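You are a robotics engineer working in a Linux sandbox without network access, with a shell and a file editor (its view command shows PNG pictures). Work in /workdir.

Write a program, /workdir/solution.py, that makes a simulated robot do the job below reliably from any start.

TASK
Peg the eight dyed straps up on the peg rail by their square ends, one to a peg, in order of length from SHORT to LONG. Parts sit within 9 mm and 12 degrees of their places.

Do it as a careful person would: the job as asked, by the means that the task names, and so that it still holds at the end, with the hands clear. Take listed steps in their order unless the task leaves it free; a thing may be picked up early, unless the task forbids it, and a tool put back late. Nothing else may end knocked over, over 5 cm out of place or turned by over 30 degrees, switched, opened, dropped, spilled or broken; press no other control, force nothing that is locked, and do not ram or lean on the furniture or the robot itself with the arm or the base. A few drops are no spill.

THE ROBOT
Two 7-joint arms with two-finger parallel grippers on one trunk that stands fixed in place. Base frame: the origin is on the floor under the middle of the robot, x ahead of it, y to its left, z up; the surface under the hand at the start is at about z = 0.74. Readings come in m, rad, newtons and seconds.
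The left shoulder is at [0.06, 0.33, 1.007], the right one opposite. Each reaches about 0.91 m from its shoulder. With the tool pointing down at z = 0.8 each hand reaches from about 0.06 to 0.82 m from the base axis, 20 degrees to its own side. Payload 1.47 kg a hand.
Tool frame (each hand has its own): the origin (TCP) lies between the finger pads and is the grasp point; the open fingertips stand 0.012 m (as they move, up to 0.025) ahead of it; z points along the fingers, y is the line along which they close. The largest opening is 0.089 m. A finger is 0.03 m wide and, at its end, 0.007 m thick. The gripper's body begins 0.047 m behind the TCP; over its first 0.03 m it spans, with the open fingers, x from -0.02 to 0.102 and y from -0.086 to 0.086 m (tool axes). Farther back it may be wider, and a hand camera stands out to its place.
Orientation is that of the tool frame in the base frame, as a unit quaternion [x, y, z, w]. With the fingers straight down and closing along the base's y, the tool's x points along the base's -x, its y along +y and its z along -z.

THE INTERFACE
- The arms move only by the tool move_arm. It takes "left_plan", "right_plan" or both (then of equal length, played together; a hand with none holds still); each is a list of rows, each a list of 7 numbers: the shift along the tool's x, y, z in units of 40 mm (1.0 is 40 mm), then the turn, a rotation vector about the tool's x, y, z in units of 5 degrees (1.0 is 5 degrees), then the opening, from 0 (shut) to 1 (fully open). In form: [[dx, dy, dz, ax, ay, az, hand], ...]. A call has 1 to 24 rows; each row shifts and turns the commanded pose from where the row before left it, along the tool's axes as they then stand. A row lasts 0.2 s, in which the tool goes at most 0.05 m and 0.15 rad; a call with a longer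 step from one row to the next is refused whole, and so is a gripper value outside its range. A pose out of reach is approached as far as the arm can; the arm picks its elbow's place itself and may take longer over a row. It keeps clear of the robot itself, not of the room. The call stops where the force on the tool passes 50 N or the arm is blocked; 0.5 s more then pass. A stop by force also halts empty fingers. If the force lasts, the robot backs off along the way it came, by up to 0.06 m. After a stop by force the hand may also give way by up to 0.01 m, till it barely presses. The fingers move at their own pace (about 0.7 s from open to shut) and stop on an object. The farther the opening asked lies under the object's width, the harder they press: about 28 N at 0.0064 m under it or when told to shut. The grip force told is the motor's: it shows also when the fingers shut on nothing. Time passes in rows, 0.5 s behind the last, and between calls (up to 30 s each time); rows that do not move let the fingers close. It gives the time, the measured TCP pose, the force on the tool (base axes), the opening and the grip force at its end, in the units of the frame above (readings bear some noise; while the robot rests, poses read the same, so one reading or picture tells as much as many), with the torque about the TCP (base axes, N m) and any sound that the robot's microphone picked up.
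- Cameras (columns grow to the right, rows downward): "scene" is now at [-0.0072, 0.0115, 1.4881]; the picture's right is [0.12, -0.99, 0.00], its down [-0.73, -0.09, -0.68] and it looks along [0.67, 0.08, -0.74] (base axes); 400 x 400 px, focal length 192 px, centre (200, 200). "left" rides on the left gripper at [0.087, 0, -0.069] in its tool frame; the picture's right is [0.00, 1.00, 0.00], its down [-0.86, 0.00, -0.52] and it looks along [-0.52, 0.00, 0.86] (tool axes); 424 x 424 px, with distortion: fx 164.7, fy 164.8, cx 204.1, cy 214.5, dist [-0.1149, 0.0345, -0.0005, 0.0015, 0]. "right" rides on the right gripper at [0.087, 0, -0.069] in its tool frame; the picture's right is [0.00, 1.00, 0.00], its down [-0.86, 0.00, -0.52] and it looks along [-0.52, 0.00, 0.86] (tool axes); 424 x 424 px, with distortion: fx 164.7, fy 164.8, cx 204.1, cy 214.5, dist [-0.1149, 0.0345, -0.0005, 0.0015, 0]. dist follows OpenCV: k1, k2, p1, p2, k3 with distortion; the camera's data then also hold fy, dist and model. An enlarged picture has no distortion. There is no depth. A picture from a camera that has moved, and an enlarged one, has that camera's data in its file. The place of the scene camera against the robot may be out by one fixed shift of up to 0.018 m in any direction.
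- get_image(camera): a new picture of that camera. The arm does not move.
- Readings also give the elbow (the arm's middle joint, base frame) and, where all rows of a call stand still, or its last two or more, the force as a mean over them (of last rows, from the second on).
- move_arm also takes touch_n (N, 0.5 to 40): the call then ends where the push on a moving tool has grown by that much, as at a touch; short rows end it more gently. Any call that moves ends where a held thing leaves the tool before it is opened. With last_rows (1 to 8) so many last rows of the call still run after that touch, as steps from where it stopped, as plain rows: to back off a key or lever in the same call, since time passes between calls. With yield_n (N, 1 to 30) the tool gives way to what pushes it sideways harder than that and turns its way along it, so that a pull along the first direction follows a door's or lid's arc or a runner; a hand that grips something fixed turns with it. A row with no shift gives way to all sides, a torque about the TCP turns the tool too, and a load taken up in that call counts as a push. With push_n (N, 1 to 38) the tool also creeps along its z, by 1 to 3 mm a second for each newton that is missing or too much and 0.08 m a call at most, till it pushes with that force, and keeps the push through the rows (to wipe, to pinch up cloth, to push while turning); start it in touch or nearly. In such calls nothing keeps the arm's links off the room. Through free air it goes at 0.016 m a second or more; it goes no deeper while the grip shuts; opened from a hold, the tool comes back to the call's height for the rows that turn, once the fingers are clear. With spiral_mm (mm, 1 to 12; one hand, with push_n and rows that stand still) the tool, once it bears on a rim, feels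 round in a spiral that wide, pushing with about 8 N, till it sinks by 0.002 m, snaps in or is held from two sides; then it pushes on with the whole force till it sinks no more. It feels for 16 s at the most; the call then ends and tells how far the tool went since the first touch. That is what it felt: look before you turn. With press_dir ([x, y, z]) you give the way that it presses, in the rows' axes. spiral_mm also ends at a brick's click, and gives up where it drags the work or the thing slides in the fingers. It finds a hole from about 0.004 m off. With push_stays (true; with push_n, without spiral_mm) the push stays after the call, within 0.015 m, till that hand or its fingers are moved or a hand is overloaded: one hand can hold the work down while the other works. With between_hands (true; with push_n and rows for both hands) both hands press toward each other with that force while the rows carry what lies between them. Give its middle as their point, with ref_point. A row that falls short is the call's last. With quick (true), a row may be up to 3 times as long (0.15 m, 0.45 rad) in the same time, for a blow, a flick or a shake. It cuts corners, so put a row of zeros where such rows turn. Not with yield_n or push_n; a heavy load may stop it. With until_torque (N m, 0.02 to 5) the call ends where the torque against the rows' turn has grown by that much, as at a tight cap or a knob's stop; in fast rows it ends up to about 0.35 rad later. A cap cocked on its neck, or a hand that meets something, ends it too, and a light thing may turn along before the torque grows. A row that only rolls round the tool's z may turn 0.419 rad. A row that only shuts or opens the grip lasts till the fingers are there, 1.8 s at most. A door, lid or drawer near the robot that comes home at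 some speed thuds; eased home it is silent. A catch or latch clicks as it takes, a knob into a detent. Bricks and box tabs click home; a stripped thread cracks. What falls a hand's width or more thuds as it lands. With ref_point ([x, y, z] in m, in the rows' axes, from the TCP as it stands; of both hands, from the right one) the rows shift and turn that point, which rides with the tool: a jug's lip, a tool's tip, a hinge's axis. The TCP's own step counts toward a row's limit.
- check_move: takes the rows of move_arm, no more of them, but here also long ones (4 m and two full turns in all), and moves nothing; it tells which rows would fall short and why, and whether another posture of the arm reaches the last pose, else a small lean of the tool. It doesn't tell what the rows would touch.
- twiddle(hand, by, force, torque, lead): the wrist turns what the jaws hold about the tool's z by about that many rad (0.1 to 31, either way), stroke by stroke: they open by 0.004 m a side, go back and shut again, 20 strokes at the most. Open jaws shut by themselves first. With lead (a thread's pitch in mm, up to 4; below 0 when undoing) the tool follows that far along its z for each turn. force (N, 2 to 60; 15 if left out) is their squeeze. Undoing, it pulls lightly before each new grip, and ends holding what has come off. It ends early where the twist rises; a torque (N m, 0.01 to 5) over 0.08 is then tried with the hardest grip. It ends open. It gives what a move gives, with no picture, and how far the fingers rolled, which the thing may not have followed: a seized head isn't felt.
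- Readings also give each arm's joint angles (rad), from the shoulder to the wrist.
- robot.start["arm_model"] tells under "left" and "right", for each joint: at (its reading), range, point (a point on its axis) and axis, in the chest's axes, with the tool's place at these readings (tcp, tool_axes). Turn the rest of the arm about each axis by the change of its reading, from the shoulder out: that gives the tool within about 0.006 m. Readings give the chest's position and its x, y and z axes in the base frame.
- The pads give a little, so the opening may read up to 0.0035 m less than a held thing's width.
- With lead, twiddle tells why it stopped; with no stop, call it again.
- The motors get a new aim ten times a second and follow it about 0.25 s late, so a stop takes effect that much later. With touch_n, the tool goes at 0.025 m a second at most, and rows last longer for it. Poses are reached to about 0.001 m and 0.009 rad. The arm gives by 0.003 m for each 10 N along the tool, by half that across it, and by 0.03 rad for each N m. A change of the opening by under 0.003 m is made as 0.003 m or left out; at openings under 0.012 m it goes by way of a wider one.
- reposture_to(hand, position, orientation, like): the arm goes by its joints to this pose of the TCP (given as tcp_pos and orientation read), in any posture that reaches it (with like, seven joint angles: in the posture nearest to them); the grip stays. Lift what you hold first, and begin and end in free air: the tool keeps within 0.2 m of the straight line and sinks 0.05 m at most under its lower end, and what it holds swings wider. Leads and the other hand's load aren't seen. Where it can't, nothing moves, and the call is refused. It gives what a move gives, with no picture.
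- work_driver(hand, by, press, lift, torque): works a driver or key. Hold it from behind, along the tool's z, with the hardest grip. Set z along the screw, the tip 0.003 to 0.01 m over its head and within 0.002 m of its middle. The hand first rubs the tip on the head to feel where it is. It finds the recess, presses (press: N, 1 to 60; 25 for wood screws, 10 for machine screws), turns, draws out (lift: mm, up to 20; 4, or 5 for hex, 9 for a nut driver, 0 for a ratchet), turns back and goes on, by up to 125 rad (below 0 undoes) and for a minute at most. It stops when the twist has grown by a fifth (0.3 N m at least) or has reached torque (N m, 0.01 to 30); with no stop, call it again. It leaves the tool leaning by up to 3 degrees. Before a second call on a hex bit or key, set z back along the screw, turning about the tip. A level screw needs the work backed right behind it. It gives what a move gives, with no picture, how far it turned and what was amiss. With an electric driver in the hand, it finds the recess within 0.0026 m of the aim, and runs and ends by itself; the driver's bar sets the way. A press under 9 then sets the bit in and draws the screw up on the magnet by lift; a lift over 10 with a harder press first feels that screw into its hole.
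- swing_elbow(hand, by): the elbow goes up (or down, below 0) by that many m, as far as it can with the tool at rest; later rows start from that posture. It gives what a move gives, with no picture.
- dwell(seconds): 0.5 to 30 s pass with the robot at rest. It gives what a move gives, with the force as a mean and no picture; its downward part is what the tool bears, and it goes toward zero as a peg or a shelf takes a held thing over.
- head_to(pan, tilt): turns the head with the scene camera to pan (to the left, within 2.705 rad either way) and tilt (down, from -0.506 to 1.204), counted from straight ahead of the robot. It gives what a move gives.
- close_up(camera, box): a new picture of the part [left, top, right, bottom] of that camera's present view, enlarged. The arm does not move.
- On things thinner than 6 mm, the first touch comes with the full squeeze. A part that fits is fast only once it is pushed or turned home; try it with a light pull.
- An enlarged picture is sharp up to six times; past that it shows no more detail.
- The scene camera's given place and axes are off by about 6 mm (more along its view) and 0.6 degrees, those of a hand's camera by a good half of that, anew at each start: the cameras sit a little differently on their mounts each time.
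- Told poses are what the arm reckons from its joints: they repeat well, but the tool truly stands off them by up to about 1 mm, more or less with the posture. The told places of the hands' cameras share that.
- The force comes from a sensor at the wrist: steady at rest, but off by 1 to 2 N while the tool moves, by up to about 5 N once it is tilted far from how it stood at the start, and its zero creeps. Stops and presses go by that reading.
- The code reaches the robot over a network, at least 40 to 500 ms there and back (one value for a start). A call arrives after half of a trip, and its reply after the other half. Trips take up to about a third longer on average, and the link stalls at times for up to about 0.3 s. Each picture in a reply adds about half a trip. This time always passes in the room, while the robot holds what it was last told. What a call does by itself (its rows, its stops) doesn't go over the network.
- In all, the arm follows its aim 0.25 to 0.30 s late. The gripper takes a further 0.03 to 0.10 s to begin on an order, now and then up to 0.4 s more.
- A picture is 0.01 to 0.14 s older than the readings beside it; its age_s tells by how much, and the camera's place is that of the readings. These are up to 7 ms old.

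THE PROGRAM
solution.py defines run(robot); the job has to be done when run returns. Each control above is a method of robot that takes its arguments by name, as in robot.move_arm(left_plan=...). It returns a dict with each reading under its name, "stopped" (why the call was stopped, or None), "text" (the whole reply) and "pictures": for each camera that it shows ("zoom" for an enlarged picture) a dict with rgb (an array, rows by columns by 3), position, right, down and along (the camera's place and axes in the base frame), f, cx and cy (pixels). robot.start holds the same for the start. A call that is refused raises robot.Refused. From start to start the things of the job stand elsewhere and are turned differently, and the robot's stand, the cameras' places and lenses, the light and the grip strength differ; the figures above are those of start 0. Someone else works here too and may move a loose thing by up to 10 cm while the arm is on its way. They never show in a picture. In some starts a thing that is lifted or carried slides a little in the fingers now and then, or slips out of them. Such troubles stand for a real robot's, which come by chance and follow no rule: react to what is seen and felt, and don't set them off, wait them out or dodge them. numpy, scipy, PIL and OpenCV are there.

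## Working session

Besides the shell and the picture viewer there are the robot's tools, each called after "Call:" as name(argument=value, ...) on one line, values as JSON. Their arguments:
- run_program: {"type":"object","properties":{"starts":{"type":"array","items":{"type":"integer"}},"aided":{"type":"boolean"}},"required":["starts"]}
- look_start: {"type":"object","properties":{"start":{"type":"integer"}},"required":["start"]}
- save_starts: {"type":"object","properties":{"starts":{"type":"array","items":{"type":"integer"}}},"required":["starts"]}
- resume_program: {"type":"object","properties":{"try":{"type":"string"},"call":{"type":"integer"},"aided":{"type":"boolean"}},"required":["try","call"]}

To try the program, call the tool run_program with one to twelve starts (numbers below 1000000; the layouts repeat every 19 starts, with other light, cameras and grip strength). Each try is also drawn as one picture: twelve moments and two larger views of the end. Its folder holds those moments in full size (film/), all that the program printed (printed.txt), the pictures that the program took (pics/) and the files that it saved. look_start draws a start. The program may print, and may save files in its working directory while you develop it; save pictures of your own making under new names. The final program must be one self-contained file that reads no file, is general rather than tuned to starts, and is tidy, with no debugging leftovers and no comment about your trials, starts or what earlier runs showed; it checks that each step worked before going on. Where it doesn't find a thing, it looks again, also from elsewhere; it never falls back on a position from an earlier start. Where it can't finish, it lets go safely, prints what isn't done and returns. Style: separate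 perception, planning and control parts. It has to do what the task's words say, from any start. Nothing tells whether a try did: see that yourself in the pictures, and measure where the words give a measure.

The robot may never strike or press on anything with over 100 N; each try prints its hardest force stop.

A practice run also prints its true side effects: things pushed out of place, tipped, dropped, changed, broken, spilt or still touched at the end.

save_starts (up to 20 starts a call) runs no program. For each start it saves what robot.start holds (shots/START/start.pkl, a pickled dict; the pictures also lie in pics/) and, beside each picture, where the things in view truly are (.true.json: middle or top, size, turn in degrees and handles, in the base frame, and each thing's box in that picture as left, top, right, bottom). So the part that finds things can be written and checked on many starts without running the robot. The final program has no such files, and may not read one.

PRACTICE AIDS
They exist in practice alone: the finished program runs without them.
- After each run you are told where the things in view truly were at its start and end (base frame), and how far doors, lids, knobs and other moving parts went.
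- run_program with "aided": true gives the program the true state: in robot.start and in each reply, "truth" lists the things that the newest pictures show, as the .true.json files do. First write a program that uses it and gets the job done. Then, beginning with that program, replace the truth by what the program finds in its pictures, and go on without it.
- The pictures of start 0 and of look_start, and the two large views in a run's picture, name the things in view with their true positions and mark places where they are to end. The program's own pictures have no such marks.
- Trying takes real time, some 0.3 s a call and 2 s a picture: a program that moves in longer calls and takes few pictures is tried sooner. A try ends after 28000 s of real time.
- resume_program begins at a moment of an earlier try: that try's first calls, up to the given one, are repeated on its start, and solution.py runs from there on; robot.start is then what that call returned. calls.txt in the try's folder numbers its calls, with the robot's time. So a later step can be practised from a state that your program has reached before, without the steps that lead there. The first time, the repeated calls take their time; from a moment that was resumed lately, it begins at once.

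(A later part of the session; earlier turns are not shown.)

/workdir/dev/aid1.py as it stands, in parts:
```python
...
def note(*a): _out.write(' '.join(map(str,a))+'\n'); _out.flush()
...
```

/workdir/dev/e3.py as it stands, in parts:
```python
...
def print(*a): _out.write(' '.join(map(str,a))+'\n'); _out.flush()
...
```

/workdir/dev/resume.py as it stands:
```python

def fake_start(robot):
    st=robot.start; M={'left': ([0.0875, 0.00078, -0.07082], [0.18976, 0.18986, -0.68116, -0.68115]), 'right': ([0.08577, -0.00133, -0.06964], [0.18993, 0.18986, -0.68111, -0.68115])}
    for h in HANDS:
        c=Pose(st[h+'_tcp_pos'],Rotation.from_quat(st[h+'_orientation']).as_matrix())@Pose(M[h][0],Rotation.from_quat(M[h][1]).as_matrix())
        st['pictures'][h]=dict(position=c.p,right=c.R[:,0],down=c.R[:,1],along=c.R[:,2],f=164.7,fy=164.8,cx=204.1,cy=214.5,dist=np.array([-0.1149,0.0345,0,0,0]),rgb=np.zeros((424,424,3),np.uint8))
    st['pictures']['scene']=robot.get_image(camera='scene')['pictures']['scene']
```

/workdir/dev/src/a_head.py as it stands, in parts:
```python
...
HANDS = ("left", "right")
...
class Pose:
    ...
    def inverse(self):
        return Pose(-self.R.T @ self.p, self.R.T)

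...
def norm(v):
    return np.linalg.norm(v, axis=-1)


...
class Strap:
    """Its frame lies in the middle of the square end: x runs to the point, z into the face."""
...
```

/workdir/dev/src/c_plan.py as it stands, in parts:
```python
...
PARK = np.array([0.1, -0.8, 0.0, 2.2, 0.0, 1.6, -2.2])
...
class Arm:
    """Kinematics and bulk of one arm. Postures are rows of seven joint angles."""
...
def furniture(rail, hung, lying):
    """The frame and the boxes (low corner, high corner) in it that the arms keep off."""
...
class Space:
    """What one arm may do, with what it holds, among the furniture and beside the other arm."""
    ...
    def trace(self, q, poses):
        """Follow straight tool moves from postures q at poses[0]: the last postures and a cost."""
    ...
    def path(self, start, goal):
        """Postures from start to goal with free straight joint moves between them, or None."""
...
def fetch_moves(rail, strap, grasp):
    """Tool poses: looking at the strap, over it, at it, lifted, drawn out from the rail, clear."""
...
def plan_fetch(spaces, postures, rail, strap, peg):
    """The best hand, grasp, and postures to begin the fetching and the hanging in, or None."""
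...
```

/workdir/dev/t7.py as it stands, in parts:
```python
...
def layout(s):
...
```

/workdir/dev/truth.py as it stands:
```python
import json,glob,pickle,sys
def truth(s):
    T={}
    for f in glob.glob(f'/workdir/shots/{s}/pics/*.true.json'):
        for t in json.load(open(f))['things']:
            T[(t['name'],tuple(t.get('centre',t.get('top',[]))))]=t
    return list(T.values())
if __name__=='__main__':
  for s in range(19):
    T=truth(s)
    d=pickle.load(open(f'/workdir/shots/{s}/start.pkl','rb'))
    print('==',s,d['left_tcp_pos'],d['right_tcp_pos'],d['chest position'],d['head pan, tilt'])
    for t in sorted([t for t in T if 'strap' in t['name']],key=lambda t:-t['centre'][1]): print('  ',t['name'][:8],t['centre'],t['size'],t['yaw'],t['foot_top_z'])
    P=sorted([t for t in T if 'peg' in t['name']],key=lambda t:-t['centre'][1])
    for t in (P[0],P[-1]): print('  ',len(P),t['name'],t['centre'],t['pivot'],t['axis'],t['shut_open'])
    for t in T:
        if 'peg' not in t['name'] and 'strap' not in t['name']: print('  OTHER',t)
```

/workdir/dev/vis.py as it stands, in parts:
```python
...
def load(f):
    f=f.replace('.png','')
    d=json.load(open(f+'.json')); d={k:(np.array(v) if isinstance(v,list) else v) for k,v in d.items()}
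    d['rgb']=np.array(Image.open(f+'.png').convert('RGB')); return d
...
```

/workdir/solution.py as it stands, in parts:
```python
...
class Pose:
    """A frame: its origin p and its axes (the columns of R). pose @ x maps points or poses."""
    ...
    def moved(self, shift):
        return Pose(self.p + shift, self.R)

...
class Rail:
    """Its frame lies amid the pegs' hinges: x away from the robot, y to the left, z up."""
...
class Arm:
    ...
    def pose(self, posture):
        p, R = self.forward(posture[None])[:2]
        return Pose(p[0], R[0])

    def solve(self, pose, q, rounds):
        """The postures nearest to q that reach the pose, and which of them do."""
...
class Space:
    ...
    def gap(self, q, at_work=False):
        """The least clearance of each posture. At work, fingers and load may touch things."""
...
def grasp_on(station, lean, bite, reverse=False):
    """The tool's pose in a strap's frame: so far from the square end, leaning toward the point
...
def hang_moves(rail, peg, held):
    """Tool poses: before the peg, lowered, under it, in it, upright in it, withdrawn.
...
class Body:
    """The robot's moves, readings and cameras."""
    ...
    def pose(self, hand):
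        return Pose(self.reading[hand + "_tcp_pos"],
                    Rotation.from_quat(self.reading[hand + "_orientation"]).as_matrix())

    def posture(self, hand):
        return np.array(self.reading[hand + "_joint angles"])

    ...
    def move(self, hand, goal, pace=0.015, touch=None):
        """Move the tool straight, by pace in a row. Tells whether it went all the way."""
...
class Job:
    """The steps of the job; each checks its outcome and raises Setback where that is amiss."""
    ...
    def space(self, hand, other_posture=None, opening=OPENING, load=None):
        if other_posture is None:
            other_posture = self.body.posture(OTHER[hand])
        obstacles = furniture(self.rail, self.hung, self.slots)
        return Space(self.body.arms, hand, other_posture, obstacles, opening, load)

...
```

```bash
cd /workdir; for s in 20 37 43 29 38 40; do echo "-- $s"; tail -5 runs/020_start$s/trace.txt | cut -c1-130; done; cat > dev/slip.py <<'E'
import sys,re,glob,ast,numpy as np
for d in sys.argv[1:]:
    out=[]; dq=[]
    for l in open(d+'/trace.txt'):
        m=re.match(r"(gripped|held|under|inside|clamped) (\{.*?\}) exp \[(.*?)\]",l)
        if m:
            t=ast.literal_eval(m[2]); e=(np.array(t['centre'])-np.array(m[3].split(),float))*1000
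            if np.linalg.norm(e)>2.5: out.append(f"{m[1]}{max(t['size'])}{e.round(1)} tilt {t['tilt']}")
        if 'MOVED' in l: out.append(l[:100])
        m=re.search(r'dq (\S+)',l)
        if m: dq.append(float(m[1]))
    print(d,out[:6],sorted(dq)[-5:])
E
python3 dev/slip.py runs/019* runs/020*
```

```text
-- 20
t519.3 repo r [0.4982, -0.2153, 0.8751] F [0.0, -0.5, 0.1] w 0.0189 dq 0.02 
t521.0 repo r [0.547, -0.2222, 0.8889] F [0.0, -0.2, 0.2] w 0.0189 dq 0.15 
t522.7 repo r [0.5516, -0.2935, 0.952] F [-0.3, -0.2, 0.4] w 0.0189 dq 0.01 
REFUSED reposture_to was refused: it found no way there; nothing moved
SETBACK reposture_to was refused: it found no way there; nothing moved
-- 37
t418.9 move l [0.3814, 0.0304, 0.7973] F [0.5, 0.2, -0.2] w 0.0188  
t420.9 move l [0.3812, 0.0301, 0.8573] F [0.6, 0.1, 0.2] w 0.0188  
t423.1 repo l [0.4445, -0.144, 0.8717] F [0.8, 0.5, 0.4] w 0.0188 dq 0.03 
REFUSED reposture_to was refused: it found no way there; nothing moved
SETBACK reposture_to was refused: it found no way there; nothing moved
-- 43
t38.8 repo l [0.6415, 0.0003, 0.8409] F [0.3, 0.0, -0.1] w 0.0188 dq 0.01 
t40.3 repo l [0.6438, 0.0755, 0.8767] F [0.0, 0.0, -0.4] w 0.0188 dq 0.02 
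t42.2 repo l [0.6632, 0.2259, 0.9611] F [-0.1, 0.2, -1.0] w 0.0188 dq 0.03 
REFUSED reposture_to was refused: it found no way there; nothing moved
SETBACK reposture_to was refused: it found no way there; nothing moved
-- 29
t499.4 repo r [0.3769, -0.2593, 1.0943] F [0.1, 0.2, 0.2] w 0.0355 dq 0.02 
t501.3 repo r [0.3194, -0.3038, 1.1502] F [0.1, 0.3, 0.2] w 0.0355 dq 0.04 
t502.9 move l [0.4963, -0.0812, 1.1018] F [-0.4, 0.1, 0.5] w 0.0358  
t504.9 repo l [0.502, -0.0494, 0.9991] F [-0.3, 0.1, 0.5] w 0.0358 dq 0.31 
SETBACK the left arm did not get where it was sent
-- 38
t41.2 repo l [0.6167, 0.0068, 0.8378] F [-0.3, -1.2, -0.1] w 0.0188 dq 0.01 
t42.7 repo l [0.6292, 0.0739, 0.8824] F [-1.0, -2.4, 0.0] w 0.0188 dq 0.06 
t44.7 repo l [0.6579, 0.2277, 0.9574] F [-1.6, -3.1, -1.5] w 0.0188 dq 0.01 
t46.4 repo l [0.6661, 0.2603, 0.9754] F [-2.3, -2.9, -1.0] w 0.0188 dq 0.84 
SETBACK the left arm did not get where it was sent
-- 40
t253.6 repo r [0.4003, -0.2643, 1.12] F [0.2, 0.2, 0.6] w 0.0356 dq 0.01 
t255.0 repo r [0.3189, -0.3032, 1.1498] F [-0.1, 0.5, 0.4] w 0.0356 dq 0.04 
t256.4 move l [0.6395, 0.1036, 1.0897] F [-0.4, 2.6, 0.3] w 0.036  
t258.6 repo l [0.667, 0.1671, 1.1186] F [-0.4, 2.6, -0.1] w 0.036 dq 0.20 
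SETBACK the left arm did not get where it was sent
runs/019_start11 [] [0.08, 0.08, 0.08, 0.09, 0.15]
runs/019_start4 [] [0.07, 0.08, 0.09, 0.09, 0.14]
runs/020_start20 [] [0.07, 0.07, 0.08, 0.08, 0.15]
runs/020_start22 [] [0.07, 0.07, 0.07, 0.08, 0.09]
runs/020_start25 [] [0.07, 0.07, 0.08, 0.08, 0.09]
runs/020_start28 ['under0.185[-1.1  0.9 -2.7] tilt 90', 'inside0.185[-1.   1.3 -2.9] tilt 90', 'clamped0.185[-1.   1.5 -2.3] tilt 90', 'inside0.2[-0.7  2.2 -1.3] tilt 90', 'under0.215[-0.8  0.9 -2.4] tilt 90', 'inside0.215[-0.9  0.8 -2.4] tilt 90'] [0.08, 0.08, 0.09, 0.09, 0.15]
runs/020_start29 [] [0.06, 0.06, 0.08, 0.08, 0.31]
runs/020_start33 [] [0.0, 0.03, 0.04]
runs/020_start35 [] [0.08, 0.08, 0.09, 0.09, 0.16]
runs/020_start36 [] [0.07, 0.07, 0.07, 0.07, 0.07]
runs/020_start37 ['held0.125[ 2.4 -0.7 -1.8] tilt 91', 'under0.125[ 1.7 -0.8 -2.9] tilt 91', 'inside0.125[ 2.6  0.  -2.1] tilt 91', 'clamped0.125[ 2.7  0.1 -2. ] tilt 91', 'under0.14[ 1.2 -0.8 -2.3] tilt 90', 'clamped0.14[ 0.7 -0.7 -2.8] tilt 90'] [0.08, 0.09, 0.1, 0.11, 0.15]
runs/020_start38 [] [0.04, 0.06, 0.06, 0.07, 0.84]
runs/020_start40 [] [0.07, 0.08, 0.11, 0.11, 0.2]
runs/020_start43 [] [0.04, 0.04, 0.04, 0.05, 0.06]
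```

```bash
cd /workdir/dev && cat > t9.py <<'E'
from t7 import *
np.set_printoptions(precision=2,suppress=True,linewidth=150)
for a in sys.argv[1:]:
    s,peg=map(int,a.split(':'))
    st=pickle.load(open(f'/workdir/shots/{s%19}/start.pkl','rb')); arms={h:Arm(st,h) for h in HANDS}
    L=pickle.load(open(f'/workdir/runs/020_start{s}/log.pkl','rb'))
    rail,S=layout(s%19); hung={i:S[i].length for i in range(peg)}
    e=[e for e in L if e['tag'][0]=='hung']; Q={h:np.array(e[-1]['reading'][h+'_joint angles']) if e else PARK for h in HANDS}
    ob=furniture(rail,hung,S); h,g,q0,q1=plan_fetch({h:Space(arms,h,PARK,ob) for h in HANDS},Q,rail,S[peg],peg)
    print(a,h,'to fetch'); print(np.array(Space(arms,h,PARK,ob).path(Q[h],q0)))
    held=Strap(g.inverse(),S[peg].length); q=Space(arms,h,PARK,ob).trace(q0[None],fetch_moves(rail,S[peg],g))[0][0]
    print('carry'); print(np.array(Space(arms,h,PARK,ob,0.019,held).path(q,q1)))
print(arms['left'].low,arms['left'].high)
E
python3 t9.py 43:0 38:0 20:7 37:6 29:7 40:4; head -5 ../runs/020_start43/calls.txt; ls ../runs/020_start43 ../runs/020_start43/pics | head -40
```

```text
43:0 left to fetch
[[ 0.1  -0.8   0.    2.2   0.    1.6  -2.2 ]
 [ 0.48  0.8   0.17  1.25 -0.14  1.1  -2.48]]
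carry
[[ 0.48  0.78  0.17  1.24 -0.13  1.14 -2.49]
 [ 0.89  0.45 -0.5   2.12 -0.15 -0.04 -2.35]
 [ 1.28  0.95 -1.14  2.38  0.2  -0.9  -2.35]
 [ 1.19  1.23 -1.24  2.35  0.2  -1.16 -2.09]]
38:0 left to fetch
[[ 0.1  -0.8   0.    2.2   0.    1.6  -2.2 ]
 [ 0.31  0.72  0.39  1.43 -0.3   1.05 -2.5 ]]
carry
[[ 0.31  0.7   0.4   1.42 -0.29  1.08 -2.51]
 [ 0.77  0.38 -0.38  2.17 -0.25 -0.06 -2.38]
 [ 1.17  0.8  -0.99  2.39  0.25 -0.96 -2.56]
 [ 1.11  1.06 -1.11  2.34  0.22 -1.19 -2.3 ]]
20:7 right to fetch
[[ 0.04 -0.28 -0.06  2.33  1.5   0.56 -1.8 ]
 [-0.47  0.47  0.95  2.03 -0.5   0.88 -2.58]]
carry
[[-0.51  0.43  0.99  2.04 -0.46  0.9  -2.6 ]
 [ 0.52 -0.1  -0.27  2.67 -0.07  0.12 -2.68]
 [ 0.86  0.17 -1.01  2.72 -0.35 -0.63 -2.49]
 [ 1.14  1.42 -1.18  2.49  0.28 -1.34 -1.93]
 [ 1.14  1.48 -1.21  2.48  0.3  -1.36 -1.87]]
37:6 left to fetch
[[ 0.34  0.83  0.95  1.97 -2.33  1.75 -0.84]
 [ 0.85  0.1   0.11  2.29 -1.52  0.5  -0.95]
 [ 1.32  0.68 -0.86  1.72 -2.55 -1.02  0.17]]
carry
[[ 1.34  0.66 -0.87  1.7  -2.57 -1.05  0.18]
 [ 1.52  0.36 -0.56  2.04 -1.62  0.62 -0.82]
 [ 1.24  0.74 -0.1   1.66 -1.83  1.25 -0.69]]
29:7 left to fetch
[[ 0.28 -0.1   0.46  2.16 -0.32  0.21  0.43]
 [-0.58  0.31  1.27  2.14 -0.27  0.75 -1.98]
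 [-0.34  0.48  1.05  2.08 -0.54  0.88 -2.26]]
carry
[[-0.46  0.35  1.19  2.19 -0.44  0.86 -2.28]
 [-0.07  0.42  1.13  2.21 -1.8   1.06 -0.97]
 [ 0.23  0.58  0.94  2.11 -2.02  1.35 -0.81]
 [ 0.58  0.78  0.67  1.85 -2.21  1.62 -0.75]]
40:4 left to fetch
[[ 0.56  0.01 -0.14  2.03  1.76  0.17 -1.84]
 [ 1.18 -0.05 -1.05  2.13 -0.96 -0.3  -1.36]
 [ 0.62  0.83 -0.82  1.42 -2.35 -0.94 -0.6 ]]
carry
[[ 0.67  0.75 -0.85  1.52 -2.39 -0.92 -0.6 ]
 [ 0.77  0.22 -0.49  2.16 -2.47  0.16 -0.52]
 [ 1.19  0.41 -0.68  2.18 -2.47  0.75 -0.18]
 [ 1.4   0.71 -0.79  2.01 -2.21  0.94 -0.12]]
[-3.05 -2.02 -3.05 -0.05 -3.05 -1.66 -3.05] [3.05 2.06 3.05 3.16 3.05 3.11 3.05]
1 1.3 s move_arm
2 2.8 s reposture_to
3 4.2 s reposture_to
4 5.5 s move_arm
5 7.1 s reposture_to
../runs/020_start43:
calls.txt
film
film.png
log.pkl
pics
printed.txt
solution.py
trace.txt

../runs/020_start43/pics:
000_left.json
000_left.png
000_right.json
000_right.png
000_scene.json
000_scene.png
008_scene.json
008_scene.png
009_zoom.json
009_zoom.png
010_zoom.json
010_zoom.png
011_zoom.json
011_zoom.png
012_zoom.json
012_zoom.png
015_zoom.json
015_zoom.png
016_zoom.json
016_zoom.png
022_zoom.json
022_zoom.png
023_zoom.json
023_zoom.png
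031_zoom.json
031_zoom.png
033_zoom.json
033_zoom.png
037_zoom.json
```

```bash
cd /workdir && cat > dev/x1.py <<'E'

def run(robot):
    np.set_printoptions(precision=2,suppress=True,linewidth=200)
    fake_start(robot); b=Body(robot); h='left'; b.opening[h]=0; arm=b.arms[h]
    q0=b.posture(h); note('now',q0)
    q1=np.array([1.19,1.23,-1.24,2.35,0.2,-1.16,-2.09])
    def go(q,tag=''):
        g=arm.pose(q)
        try:
            r=robot.reposture_to(hand=h,position=g.p.tolist(),orientation=Rotation.from_matrix(g.R).as_quat().tolist(),like=q.tolist()); b.reading=r
            note(tag,q,'->',np.array(r[h+'_joint angles'])-q,'t',r['time'],r[h+'_elbow'],[l for l in r['text'].split('\n') if not l.startswith(('left_','right_','chest','head','time')) and 'allow' not in l]); return True
        except robot.Refused as e: note(tag,q,'REFUSED',g.p,e); return False
    for s in (0.25,0.5,0.75,1): go(q0+s*(q1-q0),'line')
    go(q0,'back')
    for v in (-1.0,-1.1,-1.2,-1.3,-1.4):
        q=q0.copy(); q[5]=v; go(q,'q6')
    go(q0,'back')
    for v in (0.1,0.2,0.3,0.4):
        q=q0.copy(); q[1]+=v; q[2]-=v*0.7; go(q,'q2')
    go(q0,'back')
E
cat dev/src/[a-e]_*.py dev/aid1.py dev/resume.py dev/x1.py > solution.py; tail -3 runs/020_start43/calls.txt
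```

```text
36 38.8 s reposture_to
37 40.3 s reposture_to
38 42.2 s reposture_to
```

Call:
resume_program(try="020_start43", call=38, aided=true)

```text
start 43: the program ran to its end; ended at 59 s after 17 calls; force stops 0; side effects: pr strap1 is still touched; picture: runs/021_start43/film.png
truly, at the start (base frame, m): black dyed short strap middle [0.606, -0.037, 0.759], turned -90.0 degrees; brown dyed short strap middle [0.607, 0.171, 0.759], turned -90.0 degrees; black dyed short strap middle [0.605, -0.141, 0.759], turned -90.0 degrees; beige dyed short strap middle [0.606, 0.067, 0.759], turned -90.0 degrees; brown dyed short strap middle [0.607, 0.223, 0.759], turned -90.0 degrees; black dyed short strap middle [0.605, -0.089, 0.759], turned -90.0 degrees; red dyed short strap middle [0.607, 0.119, 0.759], turned -90.0 degrees; black dyed short strap middle [0.606, 0.015, 0.759], turned -90.0 degrees; seventh rail peg jaw middle [0.725, -0.1, 1.022], turned to -0.0 degrees (shut 0.0, open 27.0); eighth rail peg jaw middle [0.725, -0.16, 1.022], turned to -0.0 degrees (shut 0.0, open 27.0); sixth rail peg jaw middle [0.725, -0.04, 1.022], turned to -0.0 degrees (shut 0.0, open 27.0); third rail peg jaw middle [0.725, 0.14, 1.022], turned to -0.0 degrees (shut 0.0, open 27.0); second rail peg jaw middle [0.725, 0.2, 1.022], turned to -0.0 degrees (shut 0.0, open 27.0); fourth rail peg jaw middle [0.725, 0.08, 1.022], turned to -0.0 degrees (shut 0.0, open 27.0); fifth rail peg jaw middle [0.725, 0.02, 1.022], turned to -0.0 degrees (shut 0.0, open 27.0); first rail peg jaw middle [0.725, 0.26, 1.022], turned to -0.0 degrees (shut 0.0, open 27.0)
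truly, at the end (base frame, m): black dyed short strap middle [0.674, 0.227, 0.948], turned -86.0 degrees; brown dyed short strap middle [0.607, 0.171, 0.759], turned -90.0 degrees; black dyed short strap middle [0.605, -0.141, 0.759], turned -90.0 degrees; beige dyed short strap middle [0.606, 0.067, 0.759], turned -90.0 degrees; brown dyed short strap middle [0.607, 0.223, 0.759], turned -90.0 degrees; black dyed short strap middle [0.605, -0.089, 0.759], turned -90.0 degrees; red dyed short strap middle [0.607, 0.119, 0.759], turned -90.0 degrees; black dyed short strap middle [0.606, 0.015, 0.759], turned -90.0 degrees; second rail peg jaw middle [0.725, 0.2, 1.022], turned to -0.0 degrees (shut 0.0, open 27.0); first rail peg jaw middle [0.725, 0.26, 1.022], turned to -0.0 degrees (shut 0.0, open 27.0); third rail peg jaw middle [0.725, 0.14, 1.022], turned to -0.0 degrees (shut 0.0, open 27.0); fourth rail peg jaw middle [0.725, 0.08, 1.022], turned to -0.0 degrees (shut 0.0, open 27.0); fifth rail peg jaw middle [0.725, 0.02, 1.022], turned to -0.0 degrees (shut 0.0, open 27.0); sixth rail peg jaw middle [0.725, -0.04, 1.022], turned to -0.0 degrees (shut 0.0, open 27.0); strap rest middle [0.606, 0.041, 0.749], turned -90.0 degrees; seventh rail peg jaw middle [0.725, -0.1, 1.022], turned to -0.0 degrees (shut 0.0, open 27.0)
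truly, parts that move: seventh rail peg jaw turns from 0 (shut) to 27 (open) degrees: -0 at the start, -0 to -0 on the way, -0 at the end; eighth rail peg jaw turns from 0 (shut) to 27 (open) degrees: -0 at the start, -0 to -0 on the way, -0 at the end; sixth rail peg jaw turns from 0 (shut) to 27 (open) degrees: -0 at the start, -0 to -0 on the way, -0 at the end; third rail peg jaw turns from 0 (shut) to 27 (open) degrees: -0 at the start, -0 to -0 on the way, -0 at the end; second rail peg jaw turns from 0 (shut) to 27 (open) degrees: -0 at the start, -0 to -0 on the way, -0 at the end; fourth rail peg jaw turns from 0 (shut) to 27 (open) degrees: -0 at the start, -0 to -0 on the way, -0 at the end; fifth rail peg jaw turns from 0 (shut) to 27 (open) degrees: -0 at the start, -0 to -0 on the way, -0 at the end; first rail peg jaw turns from 0 (shut) to 27 (open) degrees: -0 at the start, -0 to -0 on the way, -0 at the end
```

```bash
cd /workdir && cat runs/021*/trace.txt | cut -c1-260
```

```text
now [ 1.29  0.96 -1.16  2.38  0.19 -0.9  -2.32]
line [ 1.27  1.03 -1.18  2.37  0.19 -0.96 -2.26] -> [ 0.01  0.02 -0.02  0.   -0.02  0.01  0.03] t 43.2 [0.1831, 0.092, 1.1371] []
line [ 1.24  1.1  -1.2   2.37  0.19 -1.03 -2.21] -> [ 0.    0.   -0.01  0.   -0.    0.    0.01] t 44.2 [0.192, 0.0899, 1.124] []
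line [ 1.22  1.16 -1.22  2.36  0.2  -1.09 -2.15] -> [ 0.01  0.01 -0.01  0.   -0.01  0.01  0.02] t 45.1 [0.2, 0.086, 1.1039] []
line [ 1.19  1.23 -1.24  2.35  0.2  -1.16 -2.09] -> [ 0.    0.01 -0.01 -0.   -0.01 -0.    0.02] t 46.0 [0.2108, 0.0858, 1.0849] []
back [ 1.29  0.96 -1.16  2.38  0.19 -0.9  -2.32] -> [ 0.01  0.02 -0.01  0.   -0.01  0.    0.02] t 47.2 [0.175, 0.098, 1.154] []
q6 [ 1.29  0.96 -1.16  2.38  0.19 -1.   -2.32] -> [ 0.02  0.02 -0.02  0.   -0.01  0.01  0.03] t 48.3 [0.1729, 0.0969, 1.1539] []
q6 [ 1.29  0.96 -1.16  2.38  0.19 -1.1  -2.32] -> [ 0.01  0.03 -0.02  0.   -0.01 -0.    0.04] t 49.3 [0.1749, 0.096, 1.151] []
q6 [ 1.29  0.96 -1.16  2.38  0.19 -1.2  -2.32] -> [ 0.01  0.02 -0.02  0.   -0.    0.    0.02] t 50.2 [0.1741, 0.0969, 1.1538] []
q6 [ 1.29  0.96 -1.16  2.38  0.19 -1.3  -2.32] -> [ 0.01  0.03 -0.02  0.    0.    0.    0.03] t 51.2 [0.174, 0.096, 1.152] []
q6 [ 1.29  0.96 -1.16  2.38  0.19 -1.4  -2.32] -> [ 0.01  0.02 -0.01  0.    0.    0.    0.02] t 52.2 [0.175, 0.098, 1.154] []
back [ 1.29  0.96 -1.16  2.38  0.19 -0.9  -2.32] -> [-0.  0.  0.  0.  0. -0.  0.] t 53.6 [0.1761, 0.1011, 1.1569] []
q2 [ 1.29  1.06 -1.23  2.38  0.19 -0.9  -2.32] -> [-0.   -0.01  0.    0.   -0.    0.   -0.  ] t 54.5 [0.1799, 0.0901, 1.1359] []
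q2 [ 1.29  1.16 -1.3   2.38  0.19 -0.9  -2.32] -> [ 0.01  0.02 -0.02  0.   -0.02  0.01  0.04] t 55.5 [0.1829, 0.0777, 1.106] []
q2 [ 1.29  1.26 -1.37  2.38  0.19 -0.9  -2.32] -> [ 0.    0.01 -0.    0.    0.    0.    0.01] t 56.5 [0.1872, 0.072, 1.0838] []
q2 [ 1.29  1.36 -1.44  2.38  0.19 -0.9  -2.32] -> [ 0.   -0.01 -0.    0.   -0.    0.   -0.  ] t 57.4 [0.1889, 0.0679, 1.0629] []
back [ 1.29  0.96 -1.16  2.38  0.19 -0.9  -2.32] -> [ 0.01  0.02 -0.02  0.   -0.02  0.    0.03] t 58.8 [0.1749, 0.0981, 1.154] []
```

```bash
cd /workdir && python3 - <<'E'
s=open('dev/x1.py').read()
s=s[:s.index("    for s in (0.25")]+'''    rail=Rail(Pose([0.73,0.05,1.025])); g=grasp_on(0.047,0,0.011); held=Strap(g.inverse(),0.11)
    q1=arm.solve(hang_moves(rail,0,held)[0],q1[None],10)[0][0]
    rng=np.random.default_rng(0)
    for k in range(14):
        q=q1+(k>1)*rng.normal(0,0.003 if k<6 else 0.02,7)
        if go(q,'try%d'%k+str((arm.pose(q).p*1000).round())): go(q0,'back')
'''
open('dev/x1.py','w').write(s)
E
cat dev/src/[a-e]_*.py dev/aid1.py dev/resume.py dev/x1.py > solution.py
```

```text
(no output)
```

Call:
resume_program(try="020_start43", call=38)

```text
start 43: the program ran to its end; ended at 61 s after 19 calls; force stops 0; side effects: pr strap1 is still touched; picture: runs/022_start43/film.png
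truly, at the start (base frame, m): black dyed short strap middle [0.606, -0.037, 0.759], turned -90.0 degrees; brown dyed short strap middle [0.607, 0.171, 0.759], turned -90.0 degrees; black dyed short strap middle [0.605, -0.141, 0.759], turned -90.0 degrees; beige dyed short strap middle [0.606, 0.067, 0.759], turned -90.0 degrees; brown dyed short strap middle [0.607, 0.223, 0.759], turned -90.0 degrees; black dyed short strap middle [0.605, -0.089, 0.759], turned -90.0 degrees; red dyed short strap middle [0.607, 0.119, 0.759], turned -90.0 degrees; black dyed short strap middle [0.606, 0.015, 0.759], turned -90.0 degrees; seventh rail peg jaw middle [0.725, -0.1, 1.022], turned to -0.0 degrees (shut 0.0, open 27.0); eighth rail peg jaw middle [0.725, -0.16, 1.022], turned to -0.0 degrees (shut 0.0, open 27.0); sixth rail peg jaw middle [0.725, -0.04, 1.022], turned to -0.0 degrees (shut 0.0, open 27.0); third rail peg jaw middle [0.725, 0.14, 1.022], turned to -0.0 degrees (shut 0.0, open 27.0); second rail peg jaw middle [0.725, 0.2, 1.022], turned to -0.0 degrees (shut 0.0, open 27.0); fourth rail peg jaw middle [0.725, 0.08, 1.022], turned to -0.0 degrees (shut 0.0, open 27.0); fifth rail peg jaw middle [0.725, 0.02, 1.022], turned to -0.0 degrees (shut 0.0, open 27.0); first rail peg jaw middle [0.725, 0.26, 1.022], turned to -0.0 degrees (shut 0.0, open 27.0)
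truly, at the end (base frame, m): black dyed short strap middle [0.674, 0.226, 0.95], turned -86.0 degrees; brown dyed short strap middle [0.607, 0.171, 0.759], turned -90.0 degrees; black dyed short strap middle [0.605, -0.141, 0.759], turned -90.0 degrees; beige dyed short strap middle [0.606, 0.067, 0.759], turned -90.0 degrees; brown dyed short strap middle [0.607, 0.223, 0.759], turned -90.0 degrees; black dyed short strap middle [0.605, -0.089, 0.759], turned -90.0 degrees; red dyed short strap middle [0.607, 0.119, 0.759], turned -90.0 degrees; black dyed short strap middle [0.606, 0.015, 0.759], turned -90.0 degrees; second rail peg jaw middle [0.725, 0.2, 1.022], turned to -0.0 degrees (shut 0.0, open 27.0); first rail peg jaw middle [0.725, 0.26, 1.022], turned to -0.0 degrees (shut 0.0, open 27.0); third rail peg jaw middle [0.725, 0.14, 1.022], turned to -0.0 degrees (shut 0.0, open 27.0); fourth rail peg jaw middle [0.725, 0.08, 1.022], turned to -0.0 degrees (shut 0.0, open 27.0); fifth rail peg jaw middle [0.725, 0.02, 1.022], turned to -0.0 degrees (shut 0.0, open 27.0); sixth rail peg jaw middle [0.725, -0.04, 1.022], turned to -0.0 degrees (shut 0.0, open 27.0); strap rest middle [0.606, 0.041, 0.749], turned -90.0 degrees; seventh rail peg jaw middle [0.725, -0.1, 1.022], turned to -0.0 degrees (shut 0.0, open 27.0)
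truly, parts that move: seventh rail peg jaw turns from 0 (shut) to 27 (open) degrees: -0 at the start, -0 to -0 on the way, -0 at the end; eighth rail peg jaw turns from 0 (shut) to 27 (open) degrees: -0 at the start, -0 to -0 on the way, -0 at the end; sixth rail peg jaw turns from 0 (shut) to 27 (open) degrees: -0 at the start, -0 to -0 on the way, -0 at the end; third rail peg jaw turns from 0 (shut) to 27 (open) degrees: -0 at the start, -0 to -0 on the way, -0 at the end; second rail peg jaw turns from 0 (shut) to 27 (open) degrees: -0 at the start, -0 to -0 on the way, -0 at the end; fourth rail peg jaw turns from 0 (shut) to 27 (open) degrees: -0 at the start, -0 to -0 on the way, -0 at the end; fifth rail peg jaw turns from 0 (shut) to 27 (open) degrees: -0 at the start, -0 to -0 on the way, -0 at the end; first rail peg jaw turns from 0 (shut) to 27 (open) degrees: -0 at the start, -0 to -0 on the way, -0 at the end
```

```bash
cd /workdir && cat runs/022*/trace.txt | grep -v ^back | cut -c1-260
```

```text
now [ 1.29  0.96 -1.16  2.38  0.19 -0.9  -2.32]
try0[666. 260. 975.] [ 1.19  1.23 -1.24  2.35  0.2  -1.16 -2.09] REFUSED [0.67 0.26 0.97] it found no way there; nothing moved
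try1[666. 260. 975.] [ 1.19  1.23 -1.24  2.35  0.2  -1.16 -2.09] REFUSED [0.67 0.26 0.97] it found no way there; nothing moved
try2[667. 263. 976.] [ 1.18  1.22 -1.24  2.35  0.2  -1.15 -2.09] REFUSED [0.67 0.26 0.98] it found no way there; nothing moved
try3[665. 258. 974.] [ 1.19  1.22 -1.24  2.36  0.2  -1.16 -2.09] REFUSED [0.66 0.26 0.97] it found no way there; nothing moved
try4[666. 262. 976.] [ 1.18  1.23 -1.25  2.35  0.2  -1.15 -2.09] REFUSED [0.67 0.26 0.98] it found no way there; nothing moved
try5[665. 260. 976.] [ 1.19  1.22 -1.24  2.35  0.2  -1.16 -2.08] REFUSED [0.67 0.26 0.98] it found no way there; nothing moved
try6[668. 252. 970.] [ 1.21  1.24 -1.24  2.35  0.23 -1.12 -2.05] REFUSED [0.67 0.25 0.97] it found no way there; nothing moved
try7[663. 245. 991.] [ 1.21  1.23 -1.27  2.35  0.21 -1.18 -2.08] REFUSED [0.66 0.25 0.99] it found no way there; nothing moved
try8[667. 248. 985.] [ 1.19  1.24 -1.27  2.34  0.19 -1.18 -2.05] REFUSED [0.67 0.25 0.99] it found no way there; nothing moved
try9[661. 287. 975.] [ 1.18  1.23 -1.25  2.38  0.22 -1.14 -2.13] -> [-0.59 -0.57  0.78 -0.05  0.05 -0.17 -0.83] t 44.7 [0.2561, 0.23, 1.2081] []
try10[665. 249. 974.] [ 1.19  1.24 -1.22  2.34  0.23 -1.18 -2.1 ] -> [ 0.32 -0.43 -0.12 -0.03 -3.13  2.02  2.73] t 51.4 [0.125, 0.113, 1.1999] []
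try11[660. 238. 952.] [ 1.2   1.23 -1.2   2.36  0.18 -1.16 -2.11] -> [ 0.01  0.01 -0.01  0.    0.    0.    0.02] t 57.9 [0.205, 0.082, 1.084] []
try12[663. 290. 954.] [ 1.16  1.24 -1.23  2.38  0.18 -1.12 -2.09] -> [ 0.01  0.01 -0.01  0.   -0.    0.    0.02] t 60.2 [0.2169, 0.089, 1.082] []
try13[664. 249. 988.] [ 1.22  1.22 -1.26  2.36  0.22 -1.15 -2.1 ] REFUSED [0.66 0.25 0.99] it found no way there; nothing moved
```

```bash
cd /workdir && python3 - <<'E'
s=open('dev/x1.py').read()
s=s[:s.index("    rng=np.random")]+'''    def sh(q,d): return arm.solve(arm.pose(q).moved(d),q[None],10)[0][0]
    for d in ([-0.01,0,0],[-0.02,0,0],[-0.04,0,0],[-0.08,0,0],[0,0,-0.01],[0,0,-0.03],[-0.02,0,0.03],[-0.04,0,0.03]):
        a=sh(q0,d); b.aim[h]=b.pose(h); b.move(h,arm.pose(a)); go(a,'back')
        if go(sh(q1,d),str(d)): go(a,'back')
    b.aim[h]=b.pose(h); b.move(h,arm.pose(q0)); go(q0,'back')
    for s in (0.5,0.7,0.8,0.9,1):
        if go(q0+s*(q1-q0),'share%.1f'%s): go(q0,'back')
    go((q0+q1)/2,'half'); go(q1,'rest')
'''
open('dev/x1.py','w').write(s)
E
cat dev/src/[a-e]_*.py dev/aid1.py dev/resume.py dev/x1.py > solution.py
```

```text
(no output)
```

Call:
resume_program(try="020_start43", call=38)

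```text
start 43: the program ran to its end; ended at 86 s after 42 calls; force stops 0; side effects: pr strap1 is still touched; picture: runs/023_start43/film.png
truly, at the start (base frame, m): black dyed short strap middle [0.606, -0.037, 0.759], turned -90.0 degrees; brown dyed short strap middle [0.607, 0.171, 0.759], turned -90.0 degrees; black dyed short strap middle [0.605, -0.141, 0.759], turned -90.0 degrees; beige dyed short strap middle [0.606, 0.067, 0.759], turned -90.0 degrees; brown dyed short strap middle [0.607, 0.223, 0.759], turned -90.0 degrees; black dyed short strap middle [0.605, -0.089, 0.759], turned -90.0 degrees; red dyed short strap middle [0.607, 0.119, 0.759], turned -90.0 degrees; black dyed short strap middle [0.606, 0.015, 0.759], turned -90.0 degrees; seventh rail peg jaw middle [0.725, -0.1, 1.022], turned to -0.0 degrees (shut 0.0, open 27.0); eighth rail peg jaw middle [0.725, -0.16, 1.022], turned to -0.0 degrees (shut 0.0, open 27.0); sixth rail peg jaw middle [0.725, -0.04, 1.022], turned to -0.0 degrees (shut 0.0, open 27.0); third rail peg jaw middle [0.725, 0.14, 1.022], turned to -0.0 degrees (shut 0.0, open 27.0); second rail peg jaw middle [0.725, 0.2, 1.022], turned to -0.0 degrees (shut 0.0, open 27.0); fourth rail peg jaw middle [0.725, 0.08, 1.022], turned to -0.0 degrees (shut 0.0, open 27.0); fifth rail peg jaw middle [0.725, 0.02, 1.022], turned to -0.0 degrees (shut 0.0, open 27.0); first rail peg jaw middle [0.725, 0.26, 1.022], turned to -0.0 degrees (shut 0.0, open 27.0)
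truly, at the end (base frame, m): black dyed short strap middle [0.68, 0.261, 0.961], turned -90.0 degrees; brown dyed short strap middle [0.607, 0.171, 0.759], turned -90.0 degrees; black dyed short strap middle [0.605, -0.141, 0.759], turned -90.0 degrees; beige dyed short strap middle [0.606, 0.067, 0.759], turned -90.0 degrees; brown dyed short strap middle [0.607, 0.223, 0.759], turned -90.0 degrees; black dyed short strap middle [0.605, -0.089, 0.759], turned -90.0 degrees; red dyed short strap middle [0.607, 0.119, 0.759], turned -90.0 degrees; black dyed short strap middle [0.606, 0.015, 0.759], turned -90.0 degrees; first rail peg jaw middle [0.725, 0.26, 1.022], turned to -0.0 degrees (shut 0.0, open 27.0); second rail peg jaw middle [0.725, 0.2, 1.022], turned to -0.0 degrees (shut 0.0, open 27.0); third rail peg jaw middle [0.725, 0.14, 1.022], turned to -0.0 degrees (shut 0.0, open 27.0); fourth rail peg jaw middle [0.725, 0.08, 1.022], turned to -0.0 degrees (shut 0.0, open 27.0); fifth rail peg jaw middle [0.725, 0.02, 1.022], turned to -0.0 degrees (shut 0.0, open 27.0); sixth rail peg jaw middle [0.725, -0.04, 1.022], turned to -0.0 degrees (shut 0.0, open 27.0); strap rest middle [0.606, 0.041, 0.749], turned -90.0 degrees; seventh rail peg jaw middle [0.725, -0.1, 1.022], turned to -0.0 degrees (shut 0.0, open 27.0)
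truly, parts that move: seventh rail peg jaw turns from 0 (shut) to 27 (open) degrees: -0 at the start, -0 to -0 on the way, -0 at the end; eighth rail peg jaw turns from 0 (shut) to 27 (open) degrees: -0 at the start, -0 to -0 on the way, -0 at the end; sixth rail peg jaw turns from 0 (shut) to 27 (open) degrees: -0 at the start, -0 to -0 on the way, -0 at the end; third rail peg jaw turns from 0 (shut) to 27 (open) degrees: -0 at the start, -0 to -0 on the way, -0 at the end; second rail peg jaw turns from 0 (shut) to 27 (open) degrees: -0 at the start, -0 to -0 on the way, -0 at the end; fourth rail peg jaw turns from 0 (shut) to 27 (open) degrees: -0 at the start, -0 to -0 on the way, -0 at the end; fifth rail peg jaw turns from 0 (shut) to 27 (open) degrees: -0 at the start, -0 to -0 on the way, -0 at the end; first rail peg jaw turns from 0 (shut) to 27 (open) degrees: -0 at the start, -0 to -0 on the way, -0 at the end
```

```bash
cd /workdir && cat runs/023*/trace.txt | grep -vE "^back.*->|^t[0-9]" | cut -c1-200
```

```text
now [ 1.29  0.96 -1.16  2.38  0.19 -0.9  -2.32]
[-0.01, 0, 0] [ 1.21  1.22 -1.24  2.39  0.2  -1.17 -2.09] REFUSED [0.66 0.26 0.97] it found no way there; nothing moved
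[-0.02, 0, 0] [ 1.23  1.21 -1.25  2.43  0.21 -1.19 -2.09] REFUSED [0.65 0.26 0.97] it found no way there; nothing moved
[-0.04, 0, 0] [ 1.27  1.2  -1.25  2.5   0.22 -1.22 -2.09] -> [-0.58 -0.57  0.73 -0.05  0.04 -0.16 -0.8 ] t 49.5 [0.238, 0.2159, 1.2159] []
[-0.08, 0, 0] [ 1.36  1.17 -1.25  2.64  0.24 -1.28 -2.09] -> [-0.5  -0.55  0.6  -0.05  0.04 -0.16 -0.71] t 55.0 [0.2192, 0.1959, 1.2199] []
[0, 0, -0.01] [ 1.18  1.25 -1.22  2.34  0.22 -1.16 -2.09] REFUSED [0.67 0.26 0.96] it found no way there; nothing moved
[0, 0, -0.03] [ 1.16  1.3  -1.18  2.33  0.28 -1.18 -2.08] -> [-0.52 -0.51  0.67 -0.05 -0.02 -0.16 -0.75] t 62.9 [0.268, 0.207, 1.18] []
[-0.02, 0, 0.03] [ 1.26  1.14 -1.32  2.44  0.12 -1.16 -2.1 ] -> [-0.45 -0.54  0.64 -0.03  0.09 -0.1  -0.74] t 68.5 [0.2211, 0.2089, 1.2259] []
[-0.04, 0, 0.03] [ 1.31  1.13 -1.33  2.51  0.13 -1.19 -2.11] -> [-0.37 -0.51  0.52 -0.03  0.1  -0.09 -0.66] t 73.3 [0.2079, 0.192, 1.2251] []
share0.5 [ 1.24  1.09 -1.2   2.37  0.19 -1.03 -2.2 ] -> [ 0.01  0.02 -0.01  0.   -0.01  0.01  0.02] t 78.1 [0.192, 0.0891, 1.121] []
share0.7 [ 1.22  1.15 -1.22  2.36  0.19 -1.08 -2.16] -> [ 0.01  0.02 -0.02  0.   -0.01  0.    0.02] t 80.2 [0.1999, 0.087, 1.1071] []
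share0.8 [ 1.21  1.17 -1.23  2.36  0.2  -1.1  -2.13] -> [ 0.01  0.01 -0.01  0.   -0.01  0.01  0.02] t 82.4 [0.2031, 0.0871, 1.1011] []
share0.9 [ 1.2   1.2  -1.23  2.36  0.2  -1.13 -2.11] REFUSED [0.67 0.26 0.97] it found no way there; nothing moved
share1.0 [ 1.19  1.23 -1.24  2.35  0.2  -1.16 -2.09] REFUSED [0.67 0.26 0.97] it found no way there; nothing moved
half [ 1.24  1.09 -1.2   2.37  0.19 -1.03 -2.2 ] -> [ 0.01  0.02 -0.02  0.   -0.01  0.    0.03] t 84.6 [0.193, 0.0892, 1.121] []
rest [ 1.19  1.23 -1.24  2.35  0.2  -1.16 -2.09] -> [ 0.01  0.02 -0.01  0.    0.    0.01  0.02] t 85.6 [0.2102, 0.0851, 1.0861] []
```

```bash
cd /workdir && python3 - <<'E'
s=open('dev/x1.py').read()
s=s[:s.index("    rail=Rail")].replace("b.opening[h]=0; ","")+'''    j=Job(robot); j.body=b; j.rail=Rail(Pose([0.73,0.05,1.025]))
    q0=np.array([1.46,0.9,-1.17,2.66,0.23,-1.02,-2.32]); q1=np.array([1.36,1.17,-1.25,2.64,0.24,-1.28,-2.09])
    def creep(q):
        p=j.space(h).path(b.posture(h),q)
        if p is None: note('nopath'); return False
        for a,c in zip(p,p[1:]):
            for x in np.linspace(a,c,int(abs(a-c).max()/0.19)+2)[1:]: go(x,'back')
        return True
    for k,d in ((0,0),(0,-0.3),(0,-0.6),(6,1.2),(5,0.6),(3,-0.3),(1,-0.3),(2,-0.4),(4,0.6)):
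        e=np.eye(7)[k]*d
        if j.space(h).gap(np.array([q0+e,q1+e])).min()<0.02: note('skip',k,d); continue
        if creep(q0+e): go(q1+e,f'var{k+1} {d}')
'''
open('dev/x1.py','w').write(s)
E
cat dev/src/[a-e]_*.py dev/aid1.py dev/resume.py dev/x1.py > solution.py; sed -n 5,10p runs/020_start43/calls.txt
```

```text
5 7.1 s reposture_to
6 8.2 s head_to
7 8.3 s get_image
8 8.4 s close_up
9 8.6 s close_up
10 8.7 s close_up
```

Call:
resume_program(try="020_start43", call=7)

```text
start 43: the program ran to its end; ended at 36 s after 26 calls; force stops 0; side effects: none; picture: runs/024_start43/film.png
truly, at the start (base frame, m): black dyed short strap middle [0.606, -0.037, 0.759], turned -90.0 degrees; brown dyed short strap middle [0.607, 0.171, 0.759], turned -90.0 degrees; black dyed short strap middle [0.605, -0.141, 0.759], turned -90.0 degrees; beige dyed short strap middle [0.606, 0.067, 0.759], turned -90.0 degrees; brown dyed short strap middle [0.607, 0.223, 0.759], turned -90.0 degrees; black dyed short strap middle [0.605, -0.089, 0.759], turned -90.0 degrees; red dyed short strap middle [0.607, 0.119, 0.759], turned -90.0 degrees; black dyed short strap middle [0.606, 0.015, 0.759], turned -90.0 degrees; seventh rail peg jaw middle [0.725, -0.1, 1.022], turned to -0.0 degrees (shut 0.0, open 27.0); eighth rail peg jaw middle [0.725, -0.16, 1.022], turned to -0.0 degrees (shut 0.0, open 27.0); sixth rail peg jaw middle [0.725, -0.04, 1.022], turned to -0.0 degrees (shut 0.0, open 27.0); third rail peg jaw middle [0.725, 0.14, 1.022], turned to -0.0 degrees (shut 0.0, open 27.0); second rail peg jaw middle [0.725, 0.2, 1.022], turned to -0.0 degrees (shut 0.0, open 27.0); fourth rail peg jaw middle [0.725, 0.08, 1.022], turned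 to -0.0 degrees (shut 0.0, open 27.0); fifth rail peg jaw middle [0.725, 0.02, 1.022], turned to -0.0 degrees (shut 0.0, open 27.0); first rail peg jaw middle [0.725, 0.26, 1.022], turned to -0.0 degrees (shut 0.0, open 27.0)
truly, at the end (base frame, m): black dyed short strap middle [0.606, -0.037, 0.759], turned -90.0 degrees; brown dyed short strap middle [0.607, 0.171, 0.759], turned -90.0 degrees; black dyed short strap middle [0.605, -0.141, 0.759], turned -90.0 degrees; beige dyed short strap middle [0.606, 0.067, 0.759], turned -90.0 degrees; brown dyed short strap middle [0.607, 0.223, 0.759], turned -90.0 degrees; black dyed short strap middle [0.605, -0.089, 0.759], turned -90.0 degrees; red dyed short strap middle [0.607, 0.119, 0.759], turned -90.0 degrees; black dyed short strap middle [0.606, 0.015, 0.759], turned -90.0 degrees; first rail peg jaw middle [0.725, 0.26, 1.022], turned to -0.0 degrees (shut 0.0, open 27.0); second rail peg jaw middle [0.725, 0.2, 1.022], turned to -0.0 degrees (shut 0.0, open 27.0); third rail peg jaw middle [0.725, 0.14, 1.022], turned to -0.0 degrees (shut 0.0, open 27.0); fourth rail peg jaw middle [0.725, 0.08, 1.022], turned to -0.0 degrees (shut 0.0, open 27.0); fifth rail peg jaw middle [0.725, 0.02, 1.022], turned to -0.0 degrees (shut 0.0, open 27.0); sixth rail peg jaw middle [0.725, -0.04, 1.022], turned to -0.0 degrees (shut 0.0, open 27.0); strap rest middle [0.606, 0.041, 0.749], turned -90.0 degrees; seventh rail peg jaw middle [0.725, -0.1, 1.022], turned to -0.0 degrees (shut 0.0, open 27.0)
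truly, parts that move: seventh rail peg jaw turns from 0 (shut) to 27 (open) degrees: -0 at the start, -0 to -0 on the way, -0 at the end; eighth rail peg jaw turns from 0 (shut) to 27 (open) degrees: -0 at the start, -0 to -0 on the way, -0 at the end; sixth rail peg jaw turns from 0 (shut) to 27 (open) degrees: -0 at the start, -0 to -0 on the way, -0 at the end; third rail peg jaw turns from 0 (shut) to 27 (open) degrees: -0 at the start, -0 to -0 on the way, -0 at the end; second rail peg jaw turns from 0 (shut) to 27 (open) degrees: -0 at the start, -0 to -0 on the way, -0 at the end; fourth rail peg jaw turns from 0 (shut) to 27 (open) degrees: -0 at the start, -0 to -0 on the way, -0 at the end; fifth rail peg jaw turns from 0 (shut) to 27 (open) degrees: -0 at the start, -0 to -0 on the way, -0 at the end; first rail peg jaw turns from 0 (shut) to 27 (open) degrees: -0 at the start, -0 to -0 on the way, -0 at the end
```

```bash
cd /workdir && cat runs/024*/trace.txt | grep -vE "^back.*->|^t[0-9]" | cut -c1-200;  grep -o "dq ...." runs/024*/trace.txt | sort | tail -12 | xargs
```

```text
now [ 0.14 -0.8  -0.02  2.2  -0.02  1.6  -2.18]
skip 0 0
var1 -0.3 [ 1.06  1.17 -1.25  2.64  0.24 -1.28 -2.09] -> [-0.29 -0.43  0.36 -0.03  0.04 -0.11 -0.52] t 24.8 [0.2489, 0.2049, 1.1999] []
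var1 -0.6 [ 0.76  1.17 -1.25  2.64  0.24 -1.28 -2.09] -> [-0.43 -0.52  0.51 -0.04  0.04 -0.14 -0.64] t 28.5 [0.269, 0.2951, 1.2161] []
skip 6 1.2
skip 5 0.6
skip 3 -0.3
var2 -0.3 [ 1.36  0.87 -1.25  2.64  0.24 -1.28 -2.09] -> [ 0.01  0.01 -0.01  0.   -0.01  0.01  0.02] t 36.2 [0.156, 0.1079, 1.1811] []
skip 2 -0.4
skip 4 0.6
```

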